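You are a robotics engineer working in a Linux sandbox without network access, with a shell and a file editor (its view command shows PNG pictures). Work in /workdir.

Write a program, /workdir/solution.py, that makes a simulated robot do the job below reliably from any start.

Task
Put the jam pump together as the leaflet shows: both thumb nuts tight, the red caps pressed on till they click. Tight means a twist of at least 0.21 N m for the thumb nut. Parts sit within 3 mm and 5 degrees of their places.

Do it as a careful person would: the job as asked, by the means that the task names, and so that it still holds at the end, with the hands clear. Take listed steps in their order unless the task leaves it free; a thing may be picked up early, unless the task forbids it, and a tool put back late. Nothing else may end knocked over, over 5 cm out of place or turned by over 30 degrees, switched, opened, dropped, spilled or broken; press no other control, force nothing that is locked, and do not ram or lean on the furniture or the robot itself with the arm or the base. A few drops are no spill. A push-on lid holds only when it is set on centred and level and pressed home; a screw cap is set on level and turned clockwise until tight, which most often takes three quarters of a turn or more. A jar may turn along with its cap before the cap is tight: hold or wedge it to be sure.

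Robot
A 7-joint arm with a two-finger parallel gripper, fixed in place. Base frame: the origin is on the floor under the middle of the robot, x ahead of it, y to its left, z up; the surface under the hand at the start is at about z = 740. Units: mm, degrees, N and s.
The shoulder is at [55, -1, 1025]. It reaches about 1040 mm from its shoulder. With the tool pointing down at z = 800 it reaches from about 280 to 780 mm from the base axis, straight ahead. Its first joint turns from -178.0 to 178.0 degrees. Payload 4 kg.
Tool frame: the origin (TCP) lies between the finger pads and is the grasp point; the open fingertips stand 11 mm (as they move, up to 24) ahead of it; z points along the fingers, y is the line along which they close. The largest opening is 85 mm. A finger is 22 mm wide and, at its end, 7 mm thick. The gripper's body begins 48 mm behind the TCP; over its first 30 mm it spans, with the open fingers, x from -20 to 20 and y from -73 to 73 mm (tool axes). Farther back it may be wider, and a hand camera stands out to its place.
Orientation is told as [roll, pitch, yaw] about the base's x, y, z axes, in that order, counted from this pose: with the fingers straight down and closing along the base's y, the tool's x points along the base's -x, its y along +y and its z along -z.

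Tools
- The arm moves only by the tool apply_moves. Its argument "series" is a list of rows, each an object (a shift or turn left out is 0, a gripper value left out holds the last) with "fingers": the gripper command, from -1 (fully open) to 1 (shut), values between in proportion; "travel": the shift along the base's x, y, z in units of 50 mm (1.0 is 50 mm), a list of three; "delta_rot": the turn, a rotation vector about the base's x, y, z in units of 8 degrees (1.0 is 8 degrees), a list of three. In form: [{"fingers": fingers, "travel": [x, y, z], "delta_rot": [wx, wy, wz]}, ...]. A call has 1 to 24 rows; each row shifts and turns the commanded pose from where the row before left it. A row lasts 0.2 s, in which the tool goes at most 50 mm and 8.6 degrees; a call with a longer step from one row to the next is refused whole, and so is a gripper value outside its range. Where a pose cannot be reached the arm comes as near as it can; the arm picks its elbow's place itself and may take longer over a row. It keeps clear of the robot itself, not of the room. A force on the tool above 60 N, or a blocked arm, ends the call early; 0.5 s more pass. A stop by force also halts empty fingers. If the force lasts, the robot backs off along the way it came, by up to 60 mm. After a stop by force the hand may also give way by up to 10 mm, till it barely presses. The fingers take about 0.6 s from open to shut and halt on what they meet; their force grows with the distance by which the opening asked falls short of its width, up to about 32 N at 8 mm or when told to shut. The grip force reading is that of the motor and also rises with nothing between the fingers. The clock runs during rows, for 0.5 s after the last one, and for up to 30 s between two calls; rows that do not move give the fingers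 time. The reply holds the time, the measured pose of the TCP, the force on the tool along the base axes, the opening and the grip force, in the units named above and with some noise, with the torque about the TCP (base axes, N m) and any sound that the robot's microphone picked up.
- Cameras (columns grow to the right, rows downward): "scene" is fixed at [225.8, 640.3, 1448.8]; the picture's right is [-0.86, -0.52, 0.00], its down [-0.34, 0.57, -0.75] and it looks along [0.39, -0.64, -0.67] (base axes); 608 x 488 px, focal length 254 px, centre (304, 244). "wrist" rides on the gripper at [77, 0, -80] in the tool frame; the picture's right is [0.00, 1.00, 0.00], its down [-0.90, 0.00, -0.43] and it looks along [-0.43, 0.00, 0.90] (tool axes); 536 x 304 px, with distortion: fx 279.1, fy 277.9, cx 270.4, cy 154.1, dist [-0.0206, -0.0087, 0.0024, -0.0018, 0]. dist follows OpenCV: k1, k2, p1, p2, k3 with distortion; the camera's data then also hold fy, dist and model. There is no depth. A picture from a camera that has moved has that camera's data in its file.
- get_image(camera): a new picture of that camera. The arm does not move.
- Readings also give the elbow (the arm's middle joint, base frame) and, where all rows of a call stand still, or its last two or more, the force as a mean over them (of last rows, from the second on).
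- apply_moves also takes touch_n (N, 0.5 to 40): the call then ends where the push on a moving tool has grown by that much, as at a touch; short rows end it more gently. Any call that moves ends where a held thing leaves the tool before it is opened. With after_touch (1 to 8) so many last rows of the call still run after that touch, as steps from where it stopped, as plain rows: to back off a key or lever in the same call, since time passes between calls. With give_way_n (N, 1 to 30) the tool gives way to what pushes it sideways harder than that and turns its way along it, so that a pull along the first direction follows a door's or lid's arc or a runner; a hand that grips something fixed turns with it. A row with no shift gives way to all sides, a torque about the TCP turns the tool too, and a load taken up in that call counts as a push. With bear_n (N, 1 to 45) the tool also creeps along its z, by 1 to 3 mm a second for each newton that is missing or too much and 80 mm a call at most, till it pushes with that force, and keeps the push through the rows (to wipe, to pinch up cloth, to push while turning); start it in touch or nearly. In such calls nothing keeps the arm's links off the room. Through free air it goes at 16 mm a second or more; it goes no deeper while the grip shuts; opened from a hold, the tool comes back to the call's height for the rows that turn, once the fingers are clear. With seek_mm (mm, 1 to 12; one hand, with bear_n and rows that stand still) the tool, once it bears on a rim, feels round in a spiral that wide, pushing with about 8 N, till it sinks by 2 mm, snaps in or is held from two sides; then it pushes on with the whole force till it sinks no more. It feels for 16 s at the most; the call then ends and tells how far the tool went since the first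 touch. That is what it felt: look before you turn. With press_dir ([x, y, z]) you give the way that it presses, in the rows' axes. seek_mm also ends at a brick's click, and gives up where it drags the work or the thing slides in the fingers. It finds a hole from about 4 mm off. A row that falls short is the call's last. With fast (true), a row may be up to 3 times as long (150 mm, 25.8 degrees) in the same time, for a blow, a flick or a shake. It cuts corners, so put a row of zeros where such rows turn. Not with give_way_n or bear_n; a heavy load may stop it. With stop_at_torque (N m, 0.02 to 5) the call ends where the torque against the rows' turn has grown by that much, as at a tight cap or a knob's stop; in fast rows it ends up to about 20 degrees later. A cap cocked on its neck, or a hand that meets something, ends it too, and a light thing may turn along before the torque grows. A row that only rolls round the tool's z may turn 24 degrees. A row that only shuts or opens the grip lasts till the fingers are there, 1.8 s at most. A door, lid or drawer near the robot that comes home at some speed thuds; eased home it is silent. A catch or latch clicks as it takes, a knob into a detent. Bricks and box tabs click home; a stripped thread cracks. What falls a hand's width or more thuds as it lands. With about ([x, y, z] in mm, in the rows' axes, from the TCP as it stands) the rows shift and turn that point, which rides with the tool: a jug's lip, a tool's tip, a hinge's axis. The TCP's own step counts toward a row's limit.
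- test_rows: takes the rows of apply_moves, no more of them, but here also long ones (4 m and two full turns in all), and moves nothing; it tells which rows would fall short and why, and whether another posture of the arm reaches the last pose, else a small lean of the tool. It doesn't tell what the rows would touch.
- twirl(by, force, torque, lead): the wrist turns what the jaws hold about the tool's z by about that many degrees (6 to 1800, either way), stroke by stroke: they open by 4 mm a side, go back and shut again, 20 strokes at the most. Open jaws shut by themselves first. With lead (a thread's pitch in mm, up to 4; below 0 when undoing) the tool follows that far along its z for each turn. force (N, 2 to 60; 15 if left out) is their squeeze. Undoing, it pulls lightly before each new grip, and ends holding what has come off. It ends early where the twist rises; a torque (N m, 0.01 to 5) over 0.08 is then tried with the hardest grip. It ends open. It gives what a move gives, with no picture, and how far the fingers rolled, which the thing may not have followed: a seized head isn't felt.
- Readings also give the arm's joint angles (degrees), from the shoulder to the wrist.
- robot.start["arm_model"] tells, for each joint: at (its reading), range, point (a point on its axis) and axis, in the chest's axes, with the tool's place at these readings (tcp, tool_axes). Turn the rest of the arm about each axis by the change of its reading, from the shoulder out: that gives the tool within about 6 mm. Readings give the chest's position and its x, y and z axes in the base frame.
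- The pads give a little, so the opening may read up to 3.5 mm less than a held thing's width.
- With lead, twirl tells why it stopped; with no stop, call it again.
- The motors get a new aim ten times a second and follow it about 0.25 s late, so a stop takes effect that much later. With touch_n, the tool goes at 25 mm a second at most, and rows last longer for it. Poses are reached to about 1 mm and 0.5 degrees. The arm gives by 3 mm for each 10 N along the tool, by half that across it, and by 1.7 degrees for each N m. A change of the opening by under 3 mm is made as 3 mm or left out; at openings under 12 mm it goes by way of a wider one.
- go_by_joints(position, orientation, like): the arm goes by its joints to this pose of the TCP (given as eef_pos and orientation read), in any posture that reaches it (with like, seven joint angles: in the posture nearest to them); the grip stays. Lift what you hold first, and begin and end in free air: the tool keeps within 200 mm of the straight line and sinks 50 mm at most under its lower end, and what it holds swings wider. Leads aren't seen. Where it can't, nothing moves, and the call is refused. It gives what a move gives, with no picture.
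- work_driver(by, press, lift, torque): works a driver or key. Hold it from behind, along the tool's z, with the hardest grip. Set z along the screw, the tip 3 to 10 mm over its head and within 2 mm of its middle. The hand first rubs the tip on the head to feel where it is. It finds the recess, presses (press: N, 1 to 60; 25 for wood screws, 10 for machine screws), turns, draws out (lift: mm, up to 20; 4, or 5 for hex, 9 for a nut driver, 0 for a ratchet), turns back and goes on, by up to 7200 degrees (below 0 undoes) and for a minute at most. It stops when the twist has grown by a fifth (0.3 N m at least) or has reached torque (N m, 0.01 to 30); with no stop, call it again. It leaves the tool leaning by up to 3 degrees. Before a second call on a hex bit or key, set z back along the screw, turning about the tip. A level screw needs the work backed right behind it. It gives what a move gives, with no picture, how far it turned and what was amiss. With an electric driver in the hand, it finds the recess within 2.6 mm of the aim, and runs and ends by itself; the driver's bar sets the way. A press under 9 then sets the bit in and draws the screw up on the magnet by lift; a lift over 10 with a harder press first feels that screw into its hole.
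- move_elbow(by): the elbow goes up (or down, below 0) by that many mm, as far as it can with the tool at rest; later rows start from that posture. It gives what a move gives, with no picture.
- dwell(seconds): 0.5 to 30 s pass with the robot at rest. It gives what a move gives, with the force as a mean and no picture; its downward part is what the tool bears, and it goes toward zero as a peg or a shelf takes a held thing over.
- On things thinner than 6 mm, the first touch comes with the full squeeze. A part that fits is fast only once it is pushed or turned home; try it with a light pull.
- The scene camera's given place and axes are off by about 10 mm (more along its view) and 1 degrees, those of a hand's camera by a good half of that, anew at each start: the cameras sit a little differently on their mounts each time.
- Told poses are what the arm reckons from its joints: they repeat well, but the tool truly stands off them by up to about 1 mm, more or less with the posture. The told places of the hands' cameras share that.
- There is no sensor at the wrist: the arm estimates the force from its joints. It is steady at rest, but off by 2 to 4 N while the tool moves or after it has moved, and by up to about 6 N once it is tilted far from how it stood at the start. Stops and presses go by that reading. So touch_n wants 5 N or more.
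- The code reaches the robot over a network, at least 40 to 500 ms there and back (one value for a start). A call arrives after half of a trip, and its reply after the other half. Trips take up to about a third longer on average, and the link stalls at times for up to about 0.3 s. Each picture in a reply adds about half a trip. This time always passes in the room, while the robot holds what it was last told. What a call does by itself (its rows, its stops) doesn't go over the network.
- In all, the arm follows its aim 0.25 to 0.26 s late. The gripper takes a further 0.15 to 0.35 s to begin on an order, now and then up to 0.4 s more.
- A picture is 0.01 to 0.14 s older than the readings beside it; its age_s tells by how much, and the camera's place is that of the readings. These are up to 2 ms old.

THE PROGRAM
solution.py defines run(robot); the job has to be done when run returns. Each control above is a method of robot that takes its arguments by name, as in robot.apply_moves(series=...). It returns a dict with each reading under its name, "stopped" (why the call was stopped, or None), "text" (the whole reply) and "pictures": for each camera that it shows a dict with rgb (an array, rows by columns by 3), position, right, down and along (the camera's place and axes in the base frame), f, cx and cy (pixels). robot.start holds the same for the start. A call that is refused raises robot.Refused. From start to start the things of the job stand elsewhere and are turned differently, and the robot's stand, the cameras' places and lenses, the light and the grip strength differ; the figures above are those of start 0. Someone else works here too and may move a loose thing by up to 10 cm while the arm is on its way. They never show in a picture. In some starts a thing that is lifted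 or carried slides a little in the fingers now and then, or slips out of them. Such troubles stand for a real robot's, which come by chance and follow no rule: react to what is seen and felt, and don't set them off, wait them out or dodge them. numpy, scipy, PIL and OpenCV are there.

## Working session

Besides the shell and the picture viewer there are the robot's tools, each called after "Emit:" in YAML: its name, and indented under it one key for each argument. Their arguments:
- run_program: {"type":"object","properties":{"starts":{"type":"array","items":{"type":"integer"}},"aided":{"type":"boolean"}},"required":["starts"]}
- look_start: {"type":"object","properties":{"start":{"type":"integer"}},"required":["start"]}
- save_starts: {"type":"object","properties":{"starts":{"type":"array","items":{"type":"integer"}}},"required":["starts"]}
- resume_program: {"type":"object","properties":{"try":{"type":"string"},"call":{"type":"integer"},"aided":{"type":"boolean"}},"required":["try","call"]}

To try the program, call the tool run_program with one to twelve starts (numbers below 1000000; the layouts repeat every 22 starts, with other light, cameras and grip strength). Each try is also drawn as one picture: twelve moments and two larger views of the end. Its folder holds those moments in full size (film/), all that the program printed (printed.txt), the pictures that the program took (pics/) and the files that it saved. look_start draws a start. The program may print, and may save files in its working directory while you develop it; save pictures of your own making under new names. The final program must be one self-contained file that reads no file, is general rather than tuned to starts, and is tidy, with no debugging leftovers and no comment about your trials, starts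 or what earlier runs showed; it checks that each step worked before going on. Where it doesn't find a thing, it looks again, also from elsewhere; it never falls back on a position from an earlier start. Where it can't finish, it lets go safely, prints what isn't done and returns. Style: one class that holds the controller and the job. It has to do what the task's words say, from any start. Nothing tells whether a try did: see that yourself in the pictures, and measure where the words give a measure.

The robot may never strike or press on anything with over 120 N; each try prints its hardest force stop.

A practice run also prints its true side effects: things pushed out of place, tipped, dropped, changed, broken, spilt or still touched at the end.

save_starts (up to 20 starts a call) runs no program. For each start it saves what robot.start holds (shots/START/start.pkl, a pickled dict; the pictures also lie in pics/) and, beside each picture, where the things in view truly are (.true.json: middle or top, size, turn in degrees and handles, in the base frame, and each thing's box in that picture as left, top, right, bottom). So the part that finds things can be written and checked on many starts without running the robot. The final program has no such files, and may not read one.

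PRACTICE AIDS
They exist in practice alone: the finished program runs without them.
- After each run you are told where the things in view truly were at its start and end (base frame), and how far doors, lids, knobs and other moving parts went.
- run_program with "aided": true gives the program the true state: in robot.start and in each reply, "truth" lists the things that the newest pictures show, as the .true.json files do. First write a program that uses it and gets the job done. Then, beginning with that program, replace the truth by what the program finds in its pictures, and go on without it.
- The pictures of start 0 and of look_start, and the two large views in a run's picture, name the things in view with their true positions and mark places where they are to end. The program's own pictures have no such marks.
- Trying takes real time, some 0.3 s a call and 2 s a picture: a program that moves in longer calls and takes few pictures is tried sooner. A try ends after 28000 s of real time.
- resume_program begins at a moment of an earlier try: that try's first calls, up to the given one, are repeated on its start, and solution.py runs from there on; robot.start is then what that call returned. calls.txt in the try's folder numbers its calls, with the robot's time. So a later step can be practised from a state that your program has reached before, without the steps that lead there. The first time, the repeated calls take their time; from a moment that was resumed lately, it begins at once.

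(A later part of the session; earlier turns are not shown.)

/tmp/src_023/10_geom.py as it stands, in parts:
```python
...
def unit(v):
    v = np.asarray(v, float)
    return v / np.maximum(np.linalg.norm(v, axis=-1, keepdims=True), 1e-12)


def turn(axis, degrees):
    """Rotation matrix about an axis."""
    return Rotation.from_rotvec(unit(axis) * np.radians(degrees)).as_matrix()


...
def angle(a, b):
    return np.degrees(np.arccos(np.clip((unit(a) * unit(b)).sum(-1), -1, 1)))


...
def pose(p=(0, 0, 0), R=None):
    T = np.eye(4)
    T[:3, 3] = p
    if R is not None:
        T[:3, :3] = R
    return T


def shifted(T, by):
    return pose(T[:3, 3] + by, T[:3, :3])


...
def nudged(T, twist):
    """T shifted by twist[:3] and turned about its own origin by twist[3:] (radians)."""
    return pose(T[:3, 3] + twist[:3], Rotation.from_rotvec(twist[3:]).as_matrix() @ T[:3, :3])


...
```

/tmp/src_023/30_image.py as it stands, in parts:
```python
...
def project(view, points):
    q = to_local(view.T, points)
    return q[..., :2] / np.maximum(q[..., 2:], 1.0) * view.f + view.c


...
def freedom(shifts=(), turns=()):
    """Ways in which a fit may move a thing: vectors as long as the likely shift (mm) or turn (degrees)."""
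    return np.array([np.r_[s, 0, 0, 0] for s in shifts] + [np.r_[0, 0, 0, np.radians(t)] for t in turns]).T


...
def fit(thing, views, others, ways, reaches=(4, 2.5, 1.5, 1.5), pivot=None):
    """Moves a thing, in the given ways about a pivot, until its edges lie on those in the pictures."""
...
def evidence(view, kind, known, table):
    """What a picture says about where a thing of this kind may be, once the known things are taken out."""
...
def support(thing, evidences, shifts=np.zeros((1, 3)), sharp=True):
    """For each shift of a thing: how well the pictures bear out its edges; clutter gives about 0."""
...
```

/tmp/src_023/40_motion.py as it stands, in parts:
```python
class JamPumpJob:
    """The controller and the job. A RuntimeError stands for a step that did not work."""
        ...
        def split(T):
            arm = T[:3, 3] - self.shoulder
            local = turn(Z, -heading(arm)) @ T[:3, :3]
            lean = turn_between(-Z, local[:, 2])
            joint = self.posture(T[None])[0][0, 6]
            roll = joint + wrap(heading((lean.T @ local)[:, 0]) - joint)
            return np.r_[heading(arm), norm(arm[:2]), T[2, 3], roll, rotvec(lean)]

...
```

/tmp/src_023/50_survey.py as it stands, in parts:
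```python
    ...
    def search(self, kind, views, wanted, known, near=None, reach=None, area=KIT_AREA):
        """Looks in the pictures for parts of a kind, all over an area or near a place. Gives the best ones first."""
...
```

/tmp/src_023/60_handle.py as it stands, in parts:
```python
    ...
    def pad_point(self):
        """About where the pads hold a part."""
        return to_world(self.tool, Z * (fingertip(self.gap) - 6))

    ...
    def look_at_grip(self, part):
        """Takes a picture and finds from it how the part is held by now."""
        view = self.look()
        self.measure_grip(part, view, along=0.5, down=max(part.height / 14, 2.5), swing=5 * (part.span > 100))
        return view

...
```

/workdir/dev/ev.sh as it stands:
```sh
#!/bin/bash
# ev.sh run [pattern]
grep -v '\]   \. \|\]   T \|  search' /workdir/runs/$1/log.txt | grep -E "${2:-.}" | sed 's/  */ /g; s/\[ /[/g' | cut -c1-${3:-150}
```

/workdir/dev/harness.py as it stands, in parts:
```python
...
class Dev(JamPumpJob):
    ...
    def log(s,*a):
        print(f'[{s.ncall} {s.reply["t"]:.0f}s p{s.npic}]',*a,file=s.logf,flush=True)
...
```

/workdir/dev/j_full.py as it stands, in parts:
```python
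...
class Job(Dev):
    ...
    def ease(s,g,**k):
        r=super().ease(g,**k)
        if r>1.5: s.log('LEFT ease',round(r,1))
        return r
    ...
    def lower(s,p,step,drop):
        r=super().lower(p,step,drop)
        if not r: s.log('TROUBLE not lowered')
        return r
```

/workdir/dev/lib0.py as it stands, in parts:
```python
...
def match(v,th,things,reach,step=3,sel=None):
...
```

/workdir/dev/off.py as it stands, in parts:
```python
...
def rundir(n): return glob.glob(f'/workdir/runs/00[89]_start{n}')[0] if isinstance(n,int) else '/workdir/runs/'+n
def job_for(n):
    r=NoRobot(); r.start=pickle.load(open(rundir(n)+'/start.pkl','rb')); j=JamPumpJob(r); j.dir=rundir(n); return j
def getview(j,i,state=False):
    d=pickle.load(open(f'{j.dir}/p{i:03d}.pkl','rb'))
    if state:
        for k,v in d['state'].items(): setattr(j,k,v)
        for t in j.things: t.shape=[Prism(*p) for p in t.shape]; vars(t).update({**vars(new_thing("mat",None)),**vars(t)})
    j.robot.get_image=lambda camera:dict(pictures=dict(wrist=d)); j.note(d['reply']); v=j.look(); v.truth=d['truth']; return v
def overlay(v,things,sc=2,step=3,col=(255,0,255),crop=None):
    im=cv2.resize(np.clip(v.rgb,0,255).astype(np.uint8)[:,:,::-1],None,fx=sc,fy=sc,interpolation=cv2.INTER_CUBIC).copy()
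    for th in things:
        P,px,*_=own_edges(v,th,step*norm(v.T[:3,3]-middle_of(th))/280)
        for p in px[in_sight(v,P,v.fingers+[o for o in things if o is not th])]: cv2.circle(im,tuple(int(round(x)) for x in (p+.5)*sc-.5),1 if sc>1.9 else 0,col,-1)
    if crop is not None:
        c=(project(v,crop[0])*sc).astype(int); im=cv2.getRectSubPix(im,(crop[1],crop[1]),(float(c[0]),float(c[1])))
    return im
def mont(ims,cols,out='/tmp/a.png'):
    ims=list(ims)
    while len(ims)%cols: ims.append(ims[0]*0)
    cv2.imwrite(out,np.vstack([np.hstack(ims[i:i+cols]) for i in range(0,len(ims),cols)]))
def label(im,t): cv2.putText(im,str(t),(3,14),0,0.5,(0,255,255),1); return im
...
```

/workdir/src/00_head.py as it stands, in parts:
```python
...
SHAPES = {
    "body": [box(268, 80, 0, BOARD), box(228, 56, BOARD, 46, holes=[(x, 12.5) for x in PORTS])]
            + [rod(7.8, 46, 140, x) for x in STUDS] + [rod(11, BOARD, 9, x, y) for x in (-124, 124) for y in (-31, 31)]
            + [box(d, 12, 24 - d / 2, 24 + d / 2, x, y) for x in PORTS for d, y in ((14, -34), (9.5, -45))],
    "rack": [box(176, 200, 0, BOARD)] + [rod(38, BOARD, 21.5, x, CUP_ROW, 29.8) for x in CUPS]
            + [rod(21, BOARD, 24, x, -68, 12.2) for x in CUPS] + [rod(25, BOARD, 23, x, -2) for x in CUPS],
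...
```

```bash
cd /workdir; export OMP_NUM_THREADS=1; grep NONE /tmp/mc1.txt | sort -k2,3 | cut -c1-70 | paste - - | column -t -s$'\t'; echo; for f in runs/01[6-9]*/log.txt runs/02*/log.txt; do awk -v f=${f:5:12} '/ATTEMPT/{k=$5} /GRIP 3/{s=$0; gsub(/[][]/," ",s); split(s,a," "); d=sqrt(a[7]^2+a[8]^2+a[9]^2); if(d>4.5||a[12]^2>6) print f,a[3],k,a[7],a[8],a[9],"rot",a[12],"q",a[15],a[16],a[17],a[18],a[19],a[21]}' $f; done | grep -v "^021\|^016_start21"
```

```text
016_start18/ p67 cylinder -2.43 0.07 1.86 rot -3.17 q 0.2 ERR -0.51 -0.26 -0.23 178
016_start18/ p137 rod 0.23 0.28 0.62 rot 6.02 q 0.04 ERR -0.33 1.18 -1.75 0
016_start18/ p152 rod 3.33 0.09 -0.76 rot 20. q 0.04 ERR -3.11 0.6 -1.61 89
016_start18/ p153 rod 3.09 0.01 -0.53 rot 17.99 q -0.13 ERR -0.95 1.35 -3.2 89
016_start18/ p158 rod 0.8 0.11 0.23 rot 6.06 q -0.03 ERR -0.11 0.36 -1.27 1
016_start2/l p124 rod 0.16 -0. 0.35 rot 4.04 q 0.05 ERR -0.59 -0.57 -1.66 0
016_start2/l p131 rod -0.53 0.01 1.16 rot 6.04 q 0.12 ERR -0.76 0.87 -2.39 0
016_start2/l p138 rod 0.62 0.03 0.56 rot 5.98 q 0.02 ERR 0.52 -0.44 -1.28 0
016_start4/l p21 seat 0.35 0.03 -0.23 rot 4.12 q 0.29 ERR 0.09 0.24 0.1 4
016_start4/l p22 seat 0.25 -0.1 -0.24 rot 3.26 q 0.28 ERR 0.08 0.74 0.16 3
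017_start18/ p47 seat 1.09 -0.01 -0.1 rot 5.94 q 0.03 ERR 0.96 2.32 -1.24 90
017_start18/ p59 seat -4.16 0.09 8.16 rot -19.98 q 0. ERR -1.46 -0.57 -9.93 0
017_start4/l p27 seat -0.13 -0.01 -0.38 rot -2.62 q 0.38 ERR -0.12 0.06 -0.26 3
017_start7/l p14  -1.93 0.26 -0.58 rot -9.99 q 0.39 ERR -0.16 1.47 0.11 2
017_start7/l p47 seat -4.84 0.05 9.64 rot -14.03 q 0.15 ERR -1.02 1.4 -11.56 0
017_start7/l p60 seat -1.82 0.04 4.75 rot -4.16 q 0.04 ERR 0.03 -0.11 0.14 0
018_start10/ p122 rod 1.21 -0. -1.39 rot 6.04 q 0.05 ERR 1.16 0.09 -0.94 2
018_start10/ p129 rod 0.81 0.14 -0.79 rot 4. q -0.12 ERR 0.27 0.11 0.39 0
018_start29/ p91 clamp -0.22 -0.11 -0.23 rot -5.65 q 0.1 ERR -0.36 0.35 1.34 5
018_start29/ p126 rod 0.5 0.13 -0.09 rot 6.03 q -0.03 ERR -0.37 0.17 1.85 1
018_start29/ p133 rod -4.46 0.06 10.25 rot -12.06 q 0.2 ERR 0.55 0.96 -10.42 4
018_start29/ p140 rod -3.73 0.04 8.22 rot -19.99 q -0.07 ERR 0.89 2.73 -9.59 0
018_start33/ p28 check -1.64 0.1 0.02 rot -3.83 q 0.08 ERR 0.23 -0.05 -0.53 1
018_start33/ p35 check -1.7 0.11 -0.06 rot -3.88 q 0.11 ERR -0.45 -0.17 -0.36 0
018_start33/ p63 piston 2.72 -0.08 -4.07 rot 2.24 q 0.2 ERR 0.02 -0.36 3.54 0
018_start33/ p128 rod -3.81 -0.02 7.45 rot -19.99 q -0.04 ERR 1.23 0.25 -8.21 0
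018_start33/ p147 rod 0.83 0.11 -1.02 rot 3.99 q -0.1 ERR 1. 0.07 0.21 0
018_start39/ p119 rod 0.69 0.05 -0.14 rot 4.05 q -0.04 ERR 0.22 0.31 -1.06 0
018_start39/ p126 rod -2.95 0.03 6.86 rot -20. q -0.05 ERR 0.12 -0.19 -8.12 0
018_start41/ p35 check -1.69 -0.06 2.81 rot -3.93 q 0.05 ERR 1.33 -0.38 0.47 0
018_start41/ p52 cylinder -8.1 -0.01 4.97 rot -11.67 q 0.04 ERR -2.56 0.63 2.22 180
018_start41/ p89 piston 5.37 -0.06 -7.82 rot 3.89 q 0.19 ERR 0.82 -0.03 7.1 0
018_start48/ p33 check -1.63 -0.1 -0.03 rot -3.84 q 0.05 ERR -0.35 -1.09 -0.39 0
018_start48/ p131 rod 1.19 0.22 -0.49 rot 6.03 q -0.02 ERR 1.05 -0.83 -0.24 0
018_start5/l p28 check -1.66 0.05 0.24 rot -3.83 q 0.1 ERR -0.33 -0.5 -0.05 1
018_start5/l p152 rod -5.01 -0.03 10.15 rot -16.05 q 0.09 ERR -0.73 0.18 -12.66 0
018_start67/ p142 rod -5.27 0.01 9.32 rot -8.04 q 0.06 ERR -0.58 -0. -12.13 0
019_start30/ p155 yoke -2.66 0.13 4.44 rot -0.68 q 0.24 ERR -0.3 1.29 -1.84 3
019_start31/ p77 piston 5.01 0.07 2.14 rot 3.82 q 0.19 ERR 1.36 0.69 16.18 0
019_start31/ p78 piston 4.46 -0.13 2.43 rot 3.34 q 0.21 ERR 1.65 0.89 15.17 0
019_start31/ p79 piston 5.64 0. 0.86 rot 3.93 q 0.16 ERR 2.28 0.82 13.79 0
019_start36/ p14 seat -0.66 -0.1 4.55 rot 0.02 q 0.42 ERR 0.06 0.9 -0.11 0
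019_start37/ p28 check -0.89 0.11 5.12 rot 0. q 0.11 ERR 0.35 0.34 -0.28 0
019_start37/ p87 piston -0.01 0.06 4.53 rot -0.01 q 0.28 ERR -0.63 0.29 -1.12 1
019_start40/ p49 cylinder 2.73 -0.13 -1.25 rot 2.89 q 0.02 ERR -0.74 -0.27 0.5 172
019_start40/ p50 cylinder 2.04 -0.11 -2.82 rot 3.52 q 0.05 ERR -0.1 0.04 1.01 172
020_start25/ p42 cylinder 3.68 -0.28 -3.03 rot 7.69 q -0. ERR 0.56 -0.53 -1.6 0
020_start25/ p49 cylinder 4.7 0.21 -4.33 rot 9.78 q 0.13 ERR -1.58 -0.56 -0.99 0
020_start25/ p55 cylinder -2.17 0.02 -0.6 rot -2.45 q 0.23 ERR -1.5 -0.95 0.99 0
020_start47/ p44 cylinder 4.38 -0.01 -2.76 rot 7.88 q -0.09 ERR 0.55 0.36 -1.45 0
020_start62/ p101 clamp -1.26 -0.08 -0.88 rot 3.95 q -0.07 ERR -0.31 6.34 -4.77 2
020_start62/ p103 clamp -0.22 0.02 -0.28 rot -3.8 q -0.11 ERR 0.47 5.78 -4.11 4
020_start62/ p104 clamp 0.2 0.2 -0.54 rot -5.9 q -0.11 ERR 4.35 2.28 -5.66 11
022_start104 p72 piston 0.58 -0.05 22.79 rot 0.38 q 0.26     
022_start105 p14 seat -1.03 -0. 6.38 rot -0.32 q 0.39     
022_start105 p87 clamp -0.4 0.15 -0.18 rot -4.97 q 0.11     
022_start107 p99 clamp -0.35 -0.01 -0.19 rot -5.57 q 0.11     
022_start107 p102 clamp -0.16 0.13 -0.92 rot -4.05 q 0.11     
022_start111 p115 yoke -1.68 -0.34 0.3 rot -3.44 q 0.22     
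023_start112 p87 clamp -0.12 -0.03 0.04 rot -3.01 q 0.14     
023_start112 p92 clamp 0.34 -0.01 -0.03 rot 5.86 q 0.1     
023_start114 p77 piston 6.58 -0.01 10.86 rot 5.49 q 0.18     
023_start116 p14 seat -0.91 -0. 5.27 rot 0.08 q 0.37     
023_start116 p93 clamp -0.03 -0.08 -0.31 rot -3.26 q 0.11     
023_start116 p96 clamp 0.06 0.12 0.11 rot 2.63 q 0.06     
023_start118 p65 piston 0.51 -0.06 4.73 rot 0.38 q 0.24     
023_start120 p72 piston 4.8 -0.03 24.01 rot 4.07 q -0.01     
023_start120 p73 piston 8.46 -0.2 23.76 rot 4.08 q 0.03     
023_start120 p113 clamp -0.58 0.34 -0.9 rot 2.98 q 0.02     
023_start120 p116 clamp 0.11 -0. -0.48 rot 7.76 q -0.15     
023_start120 p117 clamp -0.89 0.34 -2.33 rot -2.85 q 0.04     
023_start120 p118 clamp -0.1 -0.01 -0.26 rot 3.26 q -0.05     bash: column: command not found
```

```bash
cd /workdir; export OMP_NUM_THREADS=1; grep NONE /tmp/mc1.txt | sort -k2,3 | sed 's/NONE //; s/  */ /g; s/ [0-9]*s$//' | paste - - - ; cat > dev/slide.py <<'E'
# synthetic slides: kind k/n code
exec(open('/workdir/dev/off.py').read())
kind=sys.argv[1]; k,n=map(int,sys.argv[2].split('/')); exec(sys.argv[3]); c=0
for run in sorted(r.split('/')[-1] for r in glob.glob('/workdir/runs/02[023]_*')+glob.glob('/workdir/runs/019_*')):
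    j=None; cur=''
    for l in open(rundir(run)+'/log.txt'):
        if 'ATTEMPT' in l: cur=l.split('ATTEMPT ')[1].strip()
        m=re.match(r'\[\d+ \d+s p(\d+)\] GRIP 3 d \[(.*?)\] rot \[(.*?)\]',l)
        if not m or cur!=kind: continue
        d,r=(np.array(m[i].split(),float) for i in (2,3))
        if norm(d)>2.5 or norm(r)>1: continue
        c+=1
        if c%n!=k: continue
        j=j or job_for(run); i=int(m[1])-1
        v=getview(j,i,True); p=j.held
        if p.kind!=kind: continue
        p.shape=SHAPES[kind]
        true=j.tool@nudged(p.grip,np.r_[d,np.radians(r)])
        rng=np.random.default_rng(c); s=rng.uniform(0,0.22*p.height); a=rng.choice([0,0,1,-1])*rng.uniform(1,5)*(p.span>100)
        piv=j.pad_point()
        p.T=pose(piv,turn(j.tool[:3,1],a))@pose(-piv)@shifted(true,Z*s); p.grip=inv(j.tool)@p.T; p.slid=0
        j.look=lambda:v; t=time.time(); j.look_at_grip(p); del j.look
        e=p.T[:3,3]-true[:3,3]
        print(run,i,round(s),round(a),*np.round([norm(e[:2]),e[2],angle(p.T[:3,2],true[:3,2]),time.time()-t],1),flush=True)
E
cat > dev/ps.sh <<'E'
#!/bin/bash
export OMP_NUM_THREADS=1 OPENBLAS_NUM_THREADS=1
cd /workdir; python3 dev/slide.py "$1" 0/2 "${2:-pass}" > /tmp/o0 2>&1 & python3 dev/slide.py "$1" 1/2 "${2:-pass}" > /tmp/o1 2>&1; wait
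cat /tmp/o0 /tmp/o1 | sort | awk 'NF!=8{print;next} {n++; t+=$8; s+=$5; if($5>1.2||$6*$6>6||$7>1.5){b++; print}} END{print b+0"/"n" bad; mean lateral",s/n,"time",t/n}'
E
chmod +x dev/ps.sh; dev/ps.sh piston
```

```text
100 check_valve 0 [-315. 234.] r 900 yaw 104	103 check_valve 0 [-252. 38.] r 689 yaw 105	108 check_valve 0 [ -32. -149.] r 493 yaw 169
108 check_valve 0 [-315. 62.] r 789 yaw 49	107 check_valve 180 [ -18. -146.] r 502 yaw 98	108 check_valve 180 [-125. 85.] r 741 yaw -24
108 check_valve 180 [-352. 18.] r 770 yaw -84	111 check_valve 180 [-278. 28.] r 647 yaw 121	101 check_valve 90 [-132. -96.] r 547 yaw -50
101 check_valve 90 [-219. 84.] r 747 yaw -106	102 check_valve 90 [-310. 91.] r 820 yaw -107	103 check_valve 90 [-275. 68.] r 723 yaw -34
105 check_valve 90 [-201. -204.] r 423 yaw -101	107 check_valve 90 [-252. 106.] r 746 yaw 52	107 check_valve 90 [-262. 195.] r 836 yaw -105
107 check_valve 90 [-294. 217.] r 863 yaw 28	108 check_valve 90 [ -68. -165.] r 485 yaw 4	108 check_valve 90 [-362. -15.] r 747 yaw -84
110 check_valve 90 [-167. 64.] r 708 yaw -158	110 check_valve 90 [-261. 62.] r 727 yaw 44	110 check_valve 90 [-320. -271.] r 456 yaw 0
102 piston 96 [-267. 50.] r 763 yaw -19	102 piston 96 [-299. 72.] r 798 yaw -10	103 piston 96 [-333. 232.] r 897 yaw 1
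108 piston 96 [-251. 54.] r 753 yaw 6	108 piston 96 [-269. 44.] r 752 yaw -163	108 piston 96 [-311. 69.] r 793 yaw -136
110 rod_cap 0 [ 34. -151.] r 488 yaw -70	106 rod_cap 180 [ 109. -141.] r 438 yaw -23	107 rod_cap 180 [ 129. -114.] r 585 yaw 119
103 rod_cap 90 [ -48. -162.] r 472 yaw 22	104 rod_cap 90 [ 144. -102.] r 472 yaw -97	111 rod_cap 90 [285. 105.] r 868 yaw -45
109 thumb_nut 180 [ -27. -155.] r 460 yaw 4	100 thumb_nut 90 [ 206. -198.] r 382 yaw 25	109 thumb_nut 90 [228. 150.] r 798 yaw 61
103 yoke_bar 0 [279. 92.] r 814 yaw 156	105 yoke_bar 0 [272. 105.] r 811 yaw -47	105 yoke_bar 0 [324. 129.] r 856 yaw -44
107 yoke_bar 0 [251. 70.] r 805 yaw -167	107 yoke_bar 0 [269. 77.] r 821 yaw 177	107 yoke_bar 0 [288. 51.] r 808 yaw -158
107 yoke_bar 0 [301. -19.] r 757 yaw -83	108 yoke_bar 0 [224. 108.] r 760 yaw -26	108 yoke_bar 0 [228. 97.] r 750 yaw -160
108 yoke_bar 0 [237. 119.] r 773 yaw -177	108 yoke_bar 0 [249. 125.] r 782 yaw 171	108 yoke_bar 0 [318. 141.] r 816 yaw -18
109 yoke_bar 0 [289. 144.] r 812 yaw -24	109 yoke_bar 0 [290. 141.] r 809 yaw 145	110 yoke_bar 0 [297. 134.] r 838 yaw 163
111 yoke_bar 0 [323. 142.] r 920 yaw -69	111 yoke_bar 0 [331. -65.] r 765 yaw 123	111 yoke_bar 0 [340. 121.] r 913 yaw 115
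019_start30 91 13 2 2.6 5.5 2.3 0.1
019_start31 69 8 0 2.1 4.6 1.6 0.1
019_start35 70 3 -3 2.6 2.6 2.3 0.1
020_start22 62 17 0 1.0 2.5 0.4 0.1
020_start36 81 14 4 1.9 2.7 2.0 0.1
020_start59 76 8 2 2.6 5.2 2.4 0.1
020_start62 71 15 1 1.3 2.8 1.4 0.1
022_start100 64 15 4 3.0 5.4 3.4 0.1
022_start102 76 10 3 2.7 6.5 2.6 0.1
022_start102 83 12 4 3.8 9.7 3.8 0.1
022_start104 78 21 2 1.6 3.6 1.8 0.1
022_start107 83 23 -5 3.2 5.6 4.4 0.1
022_start107 90 18 0 3.4 6.5 3.8 0.1
022_start110 78 15 0 1.2 3.2 0.1 0.1
023_start116 83 23 1 2.4 9.8 3.1 0.1
023_start117 83 23 4 7.7 12.7 9.7 0.1
023_start120 96 24 0 3.8 1.0 4.3 0.1
023_start121 64 21 -1 1.2 1.5 1.7 0.1
18/113 bad; mean lateral 0.647788 time 0.100885
```

```bash
cd /workdir; cat > /tmp/m1.py <<'E'
def measure_grip(self, part, view, along, down, swing):
    closing, pivot, before = self.tool[:3, 1], self.pad_point(), self.tool @ part.grip
    level = unit(np.cross(closing, Z))
    seen = evidence(view, part.kind, [], self.table)
    seen.doubt -= seen.doubt.min()
    slides = np.array(list(product(np.arange(-4 * along, 4 * along + 0.1, 0.5), np.arange(0, 3.4 * down + 0.1, 0.5))))
    shifts, doubts = slides @ (level, -Z), np.abs(slides) @ (0.02 / np.maximum((along, down), 0.1))
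    found = []
    for degrees in np.arange(-4 * swing, 4 * swing + 0.1, STEP):
        part.T = pose(pivot, turn(closing, degrees)) @ pose(-pivot) @ before
        quality = support(part, [seen], shifts, sharp=False) - doubts - 0.01 * abs(degrees)
        found.append((quality.max(), shifted(part.T, shifts[quality.argmax()])))
    found.sort(key=lambda pair: -pair[0])
    ways = freedom((level * along / 4, closing * 0.3, Z * down / DD), (closing * swing * part.span / 500,))
    fits=[]
    for q,T in found[:TOP]:
        part.T=T
        fit(part, [view], [], ways, (4, 3, 3, 2, 1.5), pivot)
        fits.append((support(part,[seen])[0]-PEN*angle(part.T[:3,2],before[:3,2]),part.T))
    part.T=max(fits,key=lambda p:p[0])[1]
    part.grip = inv(self.tool) @ part.T
JamPumpJob.measure_grip=measure_grip
STEP=2;TOP=5;PEN=0.005;DD=6
E
dev/ps.sh piston "exec(open('/tmp/m1.py').read())"; dev/ps.sh piston "exec(open('/tmp/m1.py').read());STEP=1;TOP=9"
```

```text
019_start28 77 6 0 0.1 2.8 1.2 0.2
019_start30 91 13 2 2.6 5.5 2.3 0.2
019_start31 62 15 4 3.3 6.4 3.6 0.3
019_start31 69 8 0 3.8 7.4 3.0 0.3
019_start36 69 21 4 4.8 -5.7 4.8 0.2
020_start22 62 17 0 1.0 2.5 0.4 0.3
020_start26 81 12 0 0.3 2.0 2.6 0.3
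020_start31 69 18 0 3.2 6.3 3.6 0.3
020_start31 76 24 -2 1.9 4.4 2.4 0.3
020_start32 76 3 -3 0.4 2.9 1.4 0.3
020_start36 81 14 4 1.9 2.7 2.0 0.3
020_start47 64 19 3 8.4 -6.0 9.5 0.3
020_start59 69 17 -4 2.7 5.4 2.6 0.3
020_start59 76 8 2 2.6 5.2 2.4 0.2
020_start62 71 15 1 2.6 5.2 2.8 0.3
022_start100 64 15 4 3.0 5.4 3.4 0.2
022_start100 71 14 -2 0.8 2.8 1.4 0.3
022_start101 85 1 2 1.0 1.0 2.1 0.2
022_start102 69 23 0 0.9 3.3 1.6 0.2
022_start102 76 10 3 2.7 6.5 2.6 0.2
022_start102 83 12 4 5.9 -6.0 6.3 0.2
022_start104 78 21 2 1.6 3.6 1.8 0.2
022_start105 64 22 0 1.2 0.6 1.6 0.2
022_start105 78 20 0 2.8 5.6 2.8 0.2
022_start107 76 10 0 3.6 6.8 3.6 0.2
022_start107 83 23 -5 3.5 6.9 3.1 0.3
022_start107 90 18 0 3.4 6.5 3.8 0.2
022_start109 81 8 4 0.2 0.6 1.7 0.3
022_start110 78 15 0 1.2 3.2 0.1 0.3
022_start111 76 5 -4 0.7 0.3 2.6 0.3
023_start115 86 13 0 0.7 2.6 1.0 0.3
023_start116 69 18 -3 0.2 2.2 2.3 0.2
023_start116 76 17 0 1.2 2.7 1.4 0.3
023_start116 83 23 1 2.4 9.8 3.1 0.3
023_start117 69 13 -3 0.4 3.6 1.9 0.3
023_start119 71 21 0 1.3 2.8 1.6 0.2
023_start120 103 16 -3 0.4 0.7 1.8 0.3
023_start120 64 16 -1 0.3 0.6 1.9 0.3
023_start120 96 24 0 5.1 1.1 5.9 0.3
023_start121 64 21 -1 2.7 4.2 3.5 0.3
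023_start132 64 13 0 1.9 4.4 1.9 0.2
41/113 bad; mean lateral 0.971681 time 0.262832
019_start28 84 2 0 5.5 -3.4 4.1 0.4
019_start30 91 13 2 2.6 5.5 2.3 0.4
019_start31 62 15 4 3.3 6.4 3.6 0.4
019_start31 69 8 0 2.8 6.1 2.3 0.4
019_start35 70 3 -3 1.6 2.8 1.4 0.5
019_start36 69 21 4 4.8 -5.7 4.8 0.4
019_start36 76 17 2 5.0 -5.7 4.8 0.5
019_start40 70 10 0 1.0 2.9 0.5 0.5
020_start22 62 17 0 1.2 3.3 0.0 0.4
020_start24 76 4 -3 0.3 1.4 2.1 0.4
020_start31 69 18 0 3.2 6.3 3.6 0.5
020_start31 76 24 -2 2.4 5.2 3.1 0.5
020_start32 76 3 -3 0.4 2.9 1.4 0.5
020_start36 81 14 4 2.8 2.8 2.9 0.5
020_start47 64 19 3 3.3 6.1 3.8 0.5
020_start47 78 15 0 2.6 4.8 2.7 0.4
020_start59 62 18 0 2.6 5.5 1.9 0.4
020_start59 69 17 -4 2.7 5.4 2.6 0.4
020_start59 76 8 2 2.6 5.2 2.4 0.4
020_start62 71 15 1 3.4 6.3 3.7 0.4
022_start100 64 15 4 3.0 5.4 3.4 0.4
022_start100 71 14 -2 0.8 2.8 1.4 0.4
022_start100 78 23 -1 0.8 3.3 1.8 0.4
022_start101 85 1 2 1.0 1.0 2.1 0.4
022_start102 69 23 0 0.9 3.3 1.6 0.4
022_start102 76 10 3 2.7 6.5 2.6 0.5
022_start102 83 12 4 2.1 5.3 2.2 0.4
022_start104 78 21 2 1.6 3.6 1.8 0.5
022_start107 83 23 -5 3.5 6.9 3.1 0.5
022_start107 90 18 0 3.6 6.2 4.2 0.5
022_start109 81 8 4 0.2 0.6 1.7 0.4
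023_start115 86 13 0 0.7 2.6 1.0 0.4
023_start116 69 18 -3 0.7 2.8 1.2 0.4
023_start116 76 17 0 1.2 2.7 1.4 0.4
023_start117 69 13 -3 0.4 3.6 1.9 0.4
023_start118 78 8 0 0.0 1.3 2.0 0.5
023_start119 71 21 0 1.0 3.0 0.3 0.5
023_start120 103 16 -3 0.4 0.7 1.8 0.5
023_start120 64 16 -1 0.3 0.6 1.9 0.5
023_start120 96 24 0 5.1 1.1 5.9 0.5
023_start121 64 21 -1 2.7 4.2 3.5 0.5
41/113 bad; mean lateral 0.984956 time 0.439823
```

```bash
cd /workdir; cat > /tmp/q.py <<'E'
exec(open('/workdir/dev/off.py').read())
ims=[]
for run,i in (('022_start100',64),('022_start102',76),('022_start107',90),('022_start104',71)):
    j=job_for(run); v=getview(j,i,True); p=j.held
    m=re.search(r'p%d\] GRIP 3 d \[(.*?)\] rot \[(.*?)\]'%(i+1),open(j.dir+'/log.txt').read()); d,r=(np.array(m[i].split(),float) for i in (1,2))
    p.T=j.tool@nudged(p.grip,np.r_[d,np.radians(r)]); print(run,j.gap,(inv(j.tool)@p.T)[:3,3])
    c=int(project(v,j.tool[:3,3])[0]*4)
    ims+= [overlay(v,[],4)[440:1216,c-110:c+110],overlay(v,[p],4,1.5)[440:1216,c-110:c+110]]
mont(ims,8)
E
python3 /tmp/q.py
```

```text
022_start100 12.0 [-0.18 -0.01 86.41]
022_start102 12.0 [-18.26   0.02  84.91]
022_start107 11.9 [-0.31  0.03 87.1 ]
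022_start104 11.5 [ -0.33  -0.09 108.32]
```

View /tmp/a.png

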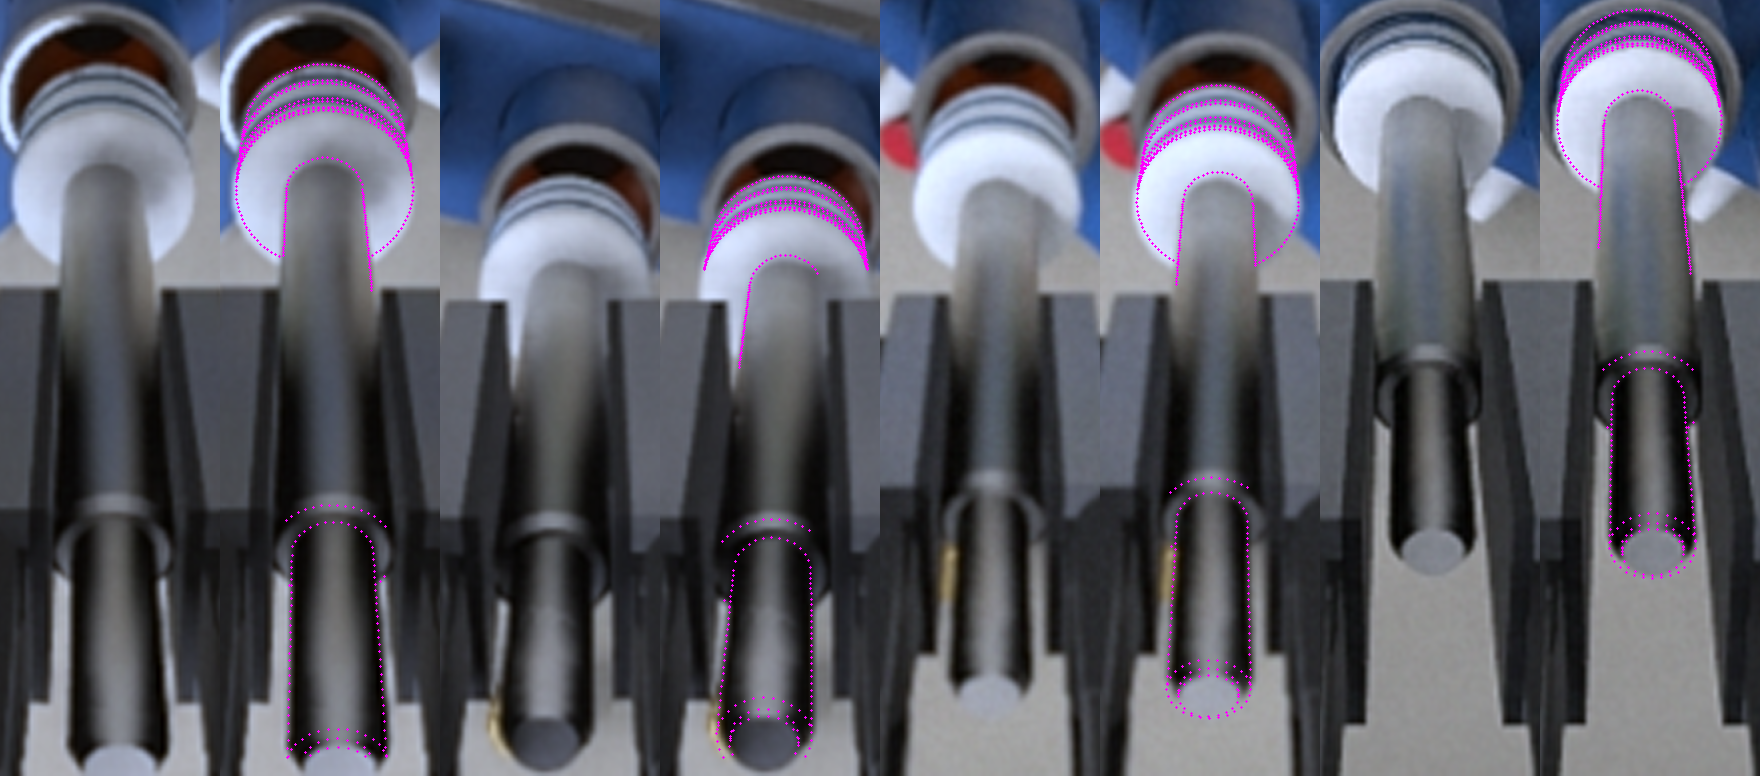

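```bash
cd /workdir; cat > /tmp/m1.py <<'E'
def measure_grip(self, part, view, along, down, swing):
    closing, pivot, before = self.tool[:3, 1], self.pad_point(), self.tool @ part.grip
    level = unit(np.cross(closing, Z))
    seen = evidence(view, part.kind, [], self.table)
    seen.doubt -= seen.doubt.min()
    slides = np.array(list(product(np.arange(-4 * along, 4 * along + 0.1, 0.5), np.arange(-down*BACK, 3.5 * down + 0.1, 0.5))))
    shifts, doubts = slides @ (level, -Z), np.abs(slides) @ (np.array([PA,PD]) / np.maximum((along, down), 0.1))
    found = []
    for degrees in np.arange(-4 * swing, 4 * swing + 0.1, STEP):
        part.T = pose(pivot, turn(closing, degrees)) @ pose(-pivot) @ before
        sh = shifts @ turn(closing, degrees).T if ROT else shifts
        quality = (1-MIX)*support(part, [seen], sh, sharp=False) + (MIX and MIX*support(part, [seen], sh)) - doubts - 0.01 * abs(degrees) - PEN*min(abs(degrees),2)
        found.append((quality.max(), shifted(part.T, sh[quality.argmax()])))
    part.T = max(found, key=lambda pair: pair[0])[1]
    ways = freedom((level * along / 4, closing * 0.3, Z * down / DD), (closing * swing * part.span / 500,))
    fit(part, [view], [], ways, RE, pivot)
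    part.grip = inv(self.tool) @ part.T
JamPumpJob.measure_grip=measure_grip
STEP=2;PEN=0.0;DD=6;ROT=1;MIX=0;PA=0.02;PD=0.02;BACK=0;RE=(4, 3, 3, 2, 1.5)
E
t(){ echo "== $1"; dev/ps.sh piston "exec(open('/tmp/m1.py').read());$1" | awk '/bad/{print; next} NF!=8{print;next} {if($4==0)z++; else s++; if($5>2.5) big++} END{print "noswing",z+0,"swing",s+0,"big",big+0}'; }
t "pass"; t "PD=0.005"; t "PD=0.005;STEP=1"; t "PD=0.005;PEN=0.02"; t "PD=0.005;STEP=1;MIX=0.5"; t "PD=0.005;STEP=1;RE=(2,1.5,1.5)"; t "PD=0.005;STEP=1;SHAPES['piston'][2:4]=[rod(7.3,91,109),rod(5.2,112.3,112.5)]"
```

```text
== pass
24/113 bad; mean lateral 0.784071 time 0.199115
noswing 4 swing 20 big 13
== PD=0.005
17/113 bad; mean lateral 0.670796 time 0.187611
noswing 2 swing 15 big 10
== PD=0.005;STEP=1
19/113 bad; mean lateral 0.676106 time 0.253982
noswing 3 swing 16 big 9
== PD=0.005;PEN=0.02
29/113 bad; mean lateral 0.906195 time 0.2
noswing 2 swing 27 big 15
== PD=0.005;STEP=1;MIX=0.5
26/113 bad; mean lateral 0.685841 time 0.49823
noswing 7 swing 19 big 6
== PD=0.005;STEP=1;RE=(2,1.5,1.5)
21/113 bad; mean lateral 0.722124 time 0.214159
noswing 3 swing 18 big 9
== PD=0.005;STEP=1;SHAPES['piston'][2:4]=[rod(7.3,91,109),rod(5.2,112.3,112.5)]
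38/113 bad; mean lateral 1.04071 time 0.264602
noswing 14 swing 24 big 11
```

```bash
cd /workdir; for r in runs/02[23]_*; do r=${r:5}; [ $r = 023_start120 ] && continue; echo -n "${r:9}: "; dev/ev.sh $r . 200 | awk '/ATTEMPT clamp/{f=1} /ATTEMPT thumb/{f=0} f' | grep -E "ledge|WIGG|GRIP 3|TROUBLE|LEFT" | sed 's/^\[[^]]*\] //; s/ledge 2.2 at /l/; s/WIGGLE ... at /W/; s/ sank / s/; s/GRIP 3.*rot \[[^ ]* \([^ ]*\) .*/r\1/; s/LEFT ease /L/; s/TROUBLE not lowered/ NO |/' | tr '\n' ' '; echo; done
```

```text
100: r-0.21 l145.7 s0.5 r0.2 l136.2 s0.8 r-0.02 l122.8 s0.1 r0.09 
101: r-0.23 l145.7 s1.1 r0. l137.3 s0.9 r0.35 l123.2 s1.8 r0.26 
102: r-0.12 l145.7 s0.7 r-0.07 l136.9 s1.4 r0.1 l123.1 s1.0 r0.28 
103: r-0.2 l146.6 s0.5 r0.19 l137.0 s-0.2 r-0.3 l122.3 s2.2 r-0.9 
104: r0.03 l146.1 s1.4 r0.11 l136.7 s1.1 r-0.01 l122.5 s1.4 r0.14 
105: r-0.28 L2.2 l146.7 s1.8 r-4.97  NO | L1.5 r-0.4 l146.1 s0.9 r0.21 l136.6 s0.7 r0.26 l125.2 s0.0 W123.8 s1.5 r-0.15 
106: TROUBLE the part slipped out of the fingers r-0.22 l146.0 s0.9 r0.13 l137.2 s0.6 r-0.02 l121.8 s1.0 r0.02 
107: r-0.2 l146.6 s2.0 r-5.57  NO | r-0.17 L2.3 l149.0 s0.1 L3.9 r-0.04 W147.7 s0.0 W147.1 s0.1 L2.7 l147.6 s0.1 W147.1 s0.1 W147.8 s0.1 L14.2 r-4.05  NO | r-0.01 l145.3 s0.4 r0.21 l136.6 s0.4 r-0.32 L1.6 l125.6 s0.1 W123.5 s1.9 r0.28 
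108: r-0.15 l145.8 s0.9 r-0.06 l136.6 s1.2 r-0.07 L1.6 l122.7 s2.4 r-0.66 
109: r-0.58 l146.2 s0.6 r0.11 l136.7 s1.5 r-0.03 L2.6 l122.5 s3.2 r-0.26 
110: r-0.14 l146.9 s0.4 r0.09 l136.9 s0.3 r0.11 l123.4 s0.6 r0.12 
111: r-0.94 l145.7 s1.5 r0.36 l137.5 s1.1 r0.57 l122.4 s1.0 r-0.1 
112: r-0.41 L2.0 l148.3 s0.1 r-3.01  NO | L4.4 r0.03 L2.5 l147.8 s0.2 r-2.44  NO | L4.1 r-0.01 L1.8 l149.2 s0.0 L3.8 r-0.02 W149.2 s0.1 l137.4 s1.2 r5.86  NO | r-0.2 W169.0 s0.9 L2.7 l148.8 s0.3 L3.7 r-1.03 W148.0 s0.0 W148.1 s0.1 L4.5 l148.3 s0.3 W147.7 s0.4 W147.3 s0.0 L15.0 r0.33  NO | TROUBLE the part does not go in r0.56 r-0.24 l145.9 s0.9 r-0.1 l137.4 s0.5 r0.14 l122.9 s1.2 r-0.1 
113: 
114: r0. l145.9 s0.3 r0.23 l136.8 s0.2 r-0.01 l122.3 s1.5 r0.41 
115: r-0.27 l145.6 s1.2 r0.09 l136.7 s1.0 r-0. L1.7 l122.6 s2.1 r0.96 
116: r-0.27 L2.1 l149.4 s0.1 L3.8 r0.23 L3.9 l148.9 s0.0 W148.0 s0.4 L1.8 r-3.26  NO | r0.3 L2.9 l149.3 s0.1 L4.0 r-0.08 W147.3 s0.4 l140.6 s1.1 W138.3 s1.0 L3.3 r2.63  NO | L2.8 r-0.09 l146.4 s0.2 r0.05 l136.8 s0.2 r0.16 L2.3 l122.0 s3.6 r-0.27 
117: r0.05 l145.4 s1.3 r0.07 l136.3 s1.5 r-0.04 l122.3 s0.9 r-0. 
118: r0.08 l146.7 s-0.4 r-0.41 W141.1 s1.6 l137.6 s1.4 r0.02 l125.5 s0.1 W125.3 s-0.1 W124.1 s1.9 r0.18 
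119: r-0.17 l145.6 s0.5 r-0.21 l137.2 s0.5 r0.29 l122.6 s2.5 r-0.25 
121: r-0.1 l146.4 s0.5 r-0.16 l137.4 s1.4 r0.31 l123.8 s0.1 r-0.19 
132: r-0.4 l145.7 s1.2 r0.18 l137.2 s0.9 r0.42 L2.1 l121.3 s2.3 r-0.81 
133: r0.42 l145.4 s1.7 r0.19 l136.9 s0.2 r0.23 l122.8 s2.0 r0.01 
```

```bash
cd /workdir; for r in 022_start105 022_start107 023_start112 023_start116; do dev/ev.sh $r "CHECK (seat|cyl|pis)|PLAN clamp" 200 | sed 's/CHECK \(...\).*q/\1 q/' | tr '\n' ' '; echo; done; cat > /tmp/q.py <<'E'
exec(open('/workdir/dev/off.py').read())
ims=[]
for run,ids in (('023_start112',(85,86,88,90)),('023_start116',(90,91,94,97))):
  for i in ids:
    j=job_for(run); v=getview(j,i,True)
    ims.append(label(overlay(v,[],1.7)[60:440],f'{run} {i}'))
mont(ims,2)
E
python3 /tmp/q.py
```

```text
[51 128s p18] sea q0.84L [-0. 0.15 0. ]  [145 280s p46] cyl q0.44L [-0.01 1.15 0. ]  [167 323s p53] cyl q0.29L [-1.3 -0.6 0. ]  [191 362s p60] cyl q0.50L [-0.22 0.13 0. ]  [213 398s p67] pis q0.13L [0.12 2.2 0. ]  [233 433s p74] pis q0.07L [-0.84 -0. 0. ]  [255 473s p81] pis q0.06L [-0.01 0.66 0. ]  [259 480s p83] PLAN clamp plate 0s cost 1.7 grip [-0. 0. 18.24] pitch 0 drop 1 span 48 q [-9. 76. -0. 23. 0. 81. -77.] 
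[55 148s p20] sea q0.83L [-0.36 0.58 0. ]  [161 318s p55] cyl q0.41L [-1.96 0.85 0. ]  [192 382s p65] cyl q0.32L [-1.07 0.81 0. ]  [213 416s p72] cyl q0.36L [-0.43 0.8 0. ]  [233 452s p79] pis q0.10L [-2.33 1.71 0. ]  [256 491s p86] pis q0.07L [-1.06 1.05 0. ]  [276 527s p93] pis q0.11L [-0.25 1.7 0. ]  [280 534s p95] PLAN clamp plate 0s cost 3.5 grip [-0. 0.26 18.24] pitch 0 drop 1 span 48 q [-56. 76. -0. 22. -1. 79. -79.] 
[54 128s p18] sea q0.85L [0.59 0.45 0. ]  [147 284s p46] cyl q0.51L [0.87 1.37 0. ]  [171 321s p53] cyl q0.43L [0.72 1.44 0. ]  [193 359s p60] cyl q0.42L [1.21 1.23 0. ]  [218 402s p67] pis q0.09L [1.13 2.13 0. ]  [249 455s p74] pis q0.03L [1.25 1.64 0. ]  [273 496s p81] pis q0.11L [1.42 1.43 0. ]  [277 503s p83] PLAN clamp plate 0s cost 1.1 grip [-0. 0. 18.24] pitch 0 drop 1 span 48 q [1. 72. 0. 31. -0. 77. -96.] [361 670s p98] PLAN clamp plate 0s cost 6.1 grip [-0. 0. 24.74] pitch 0 drop 1 span 48 q [-51. 44. -0. 99. 0. 37. -89.] 
[51 120s p18] sea q0.77L [0.14 -0.33 0. ]  [153 287s p51] cyl q0.52L [0.17 0.82 0. ]  [177 324s p58] cyl q0.43L [-0.53 0.42 0. ]  [200 365s p65] cyl q0.46L [0.22 0.75 0. ]  [221 405s p72] pis q0.07L [0.14 1.62 0. ]  [245 443s p79] pis q0.11L [-1.04 1.49 0. ]  [267 481s p86] pis q0.16L [0.03 1.55 0. ]  [271 487s p88] PLAN clamp plate 0s cost 1.6 grip [-0. 0. 18.24] pitch 0 drop 1 span 48 q [-39. 75. -0. 24. 0. 81. 83.] 
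```

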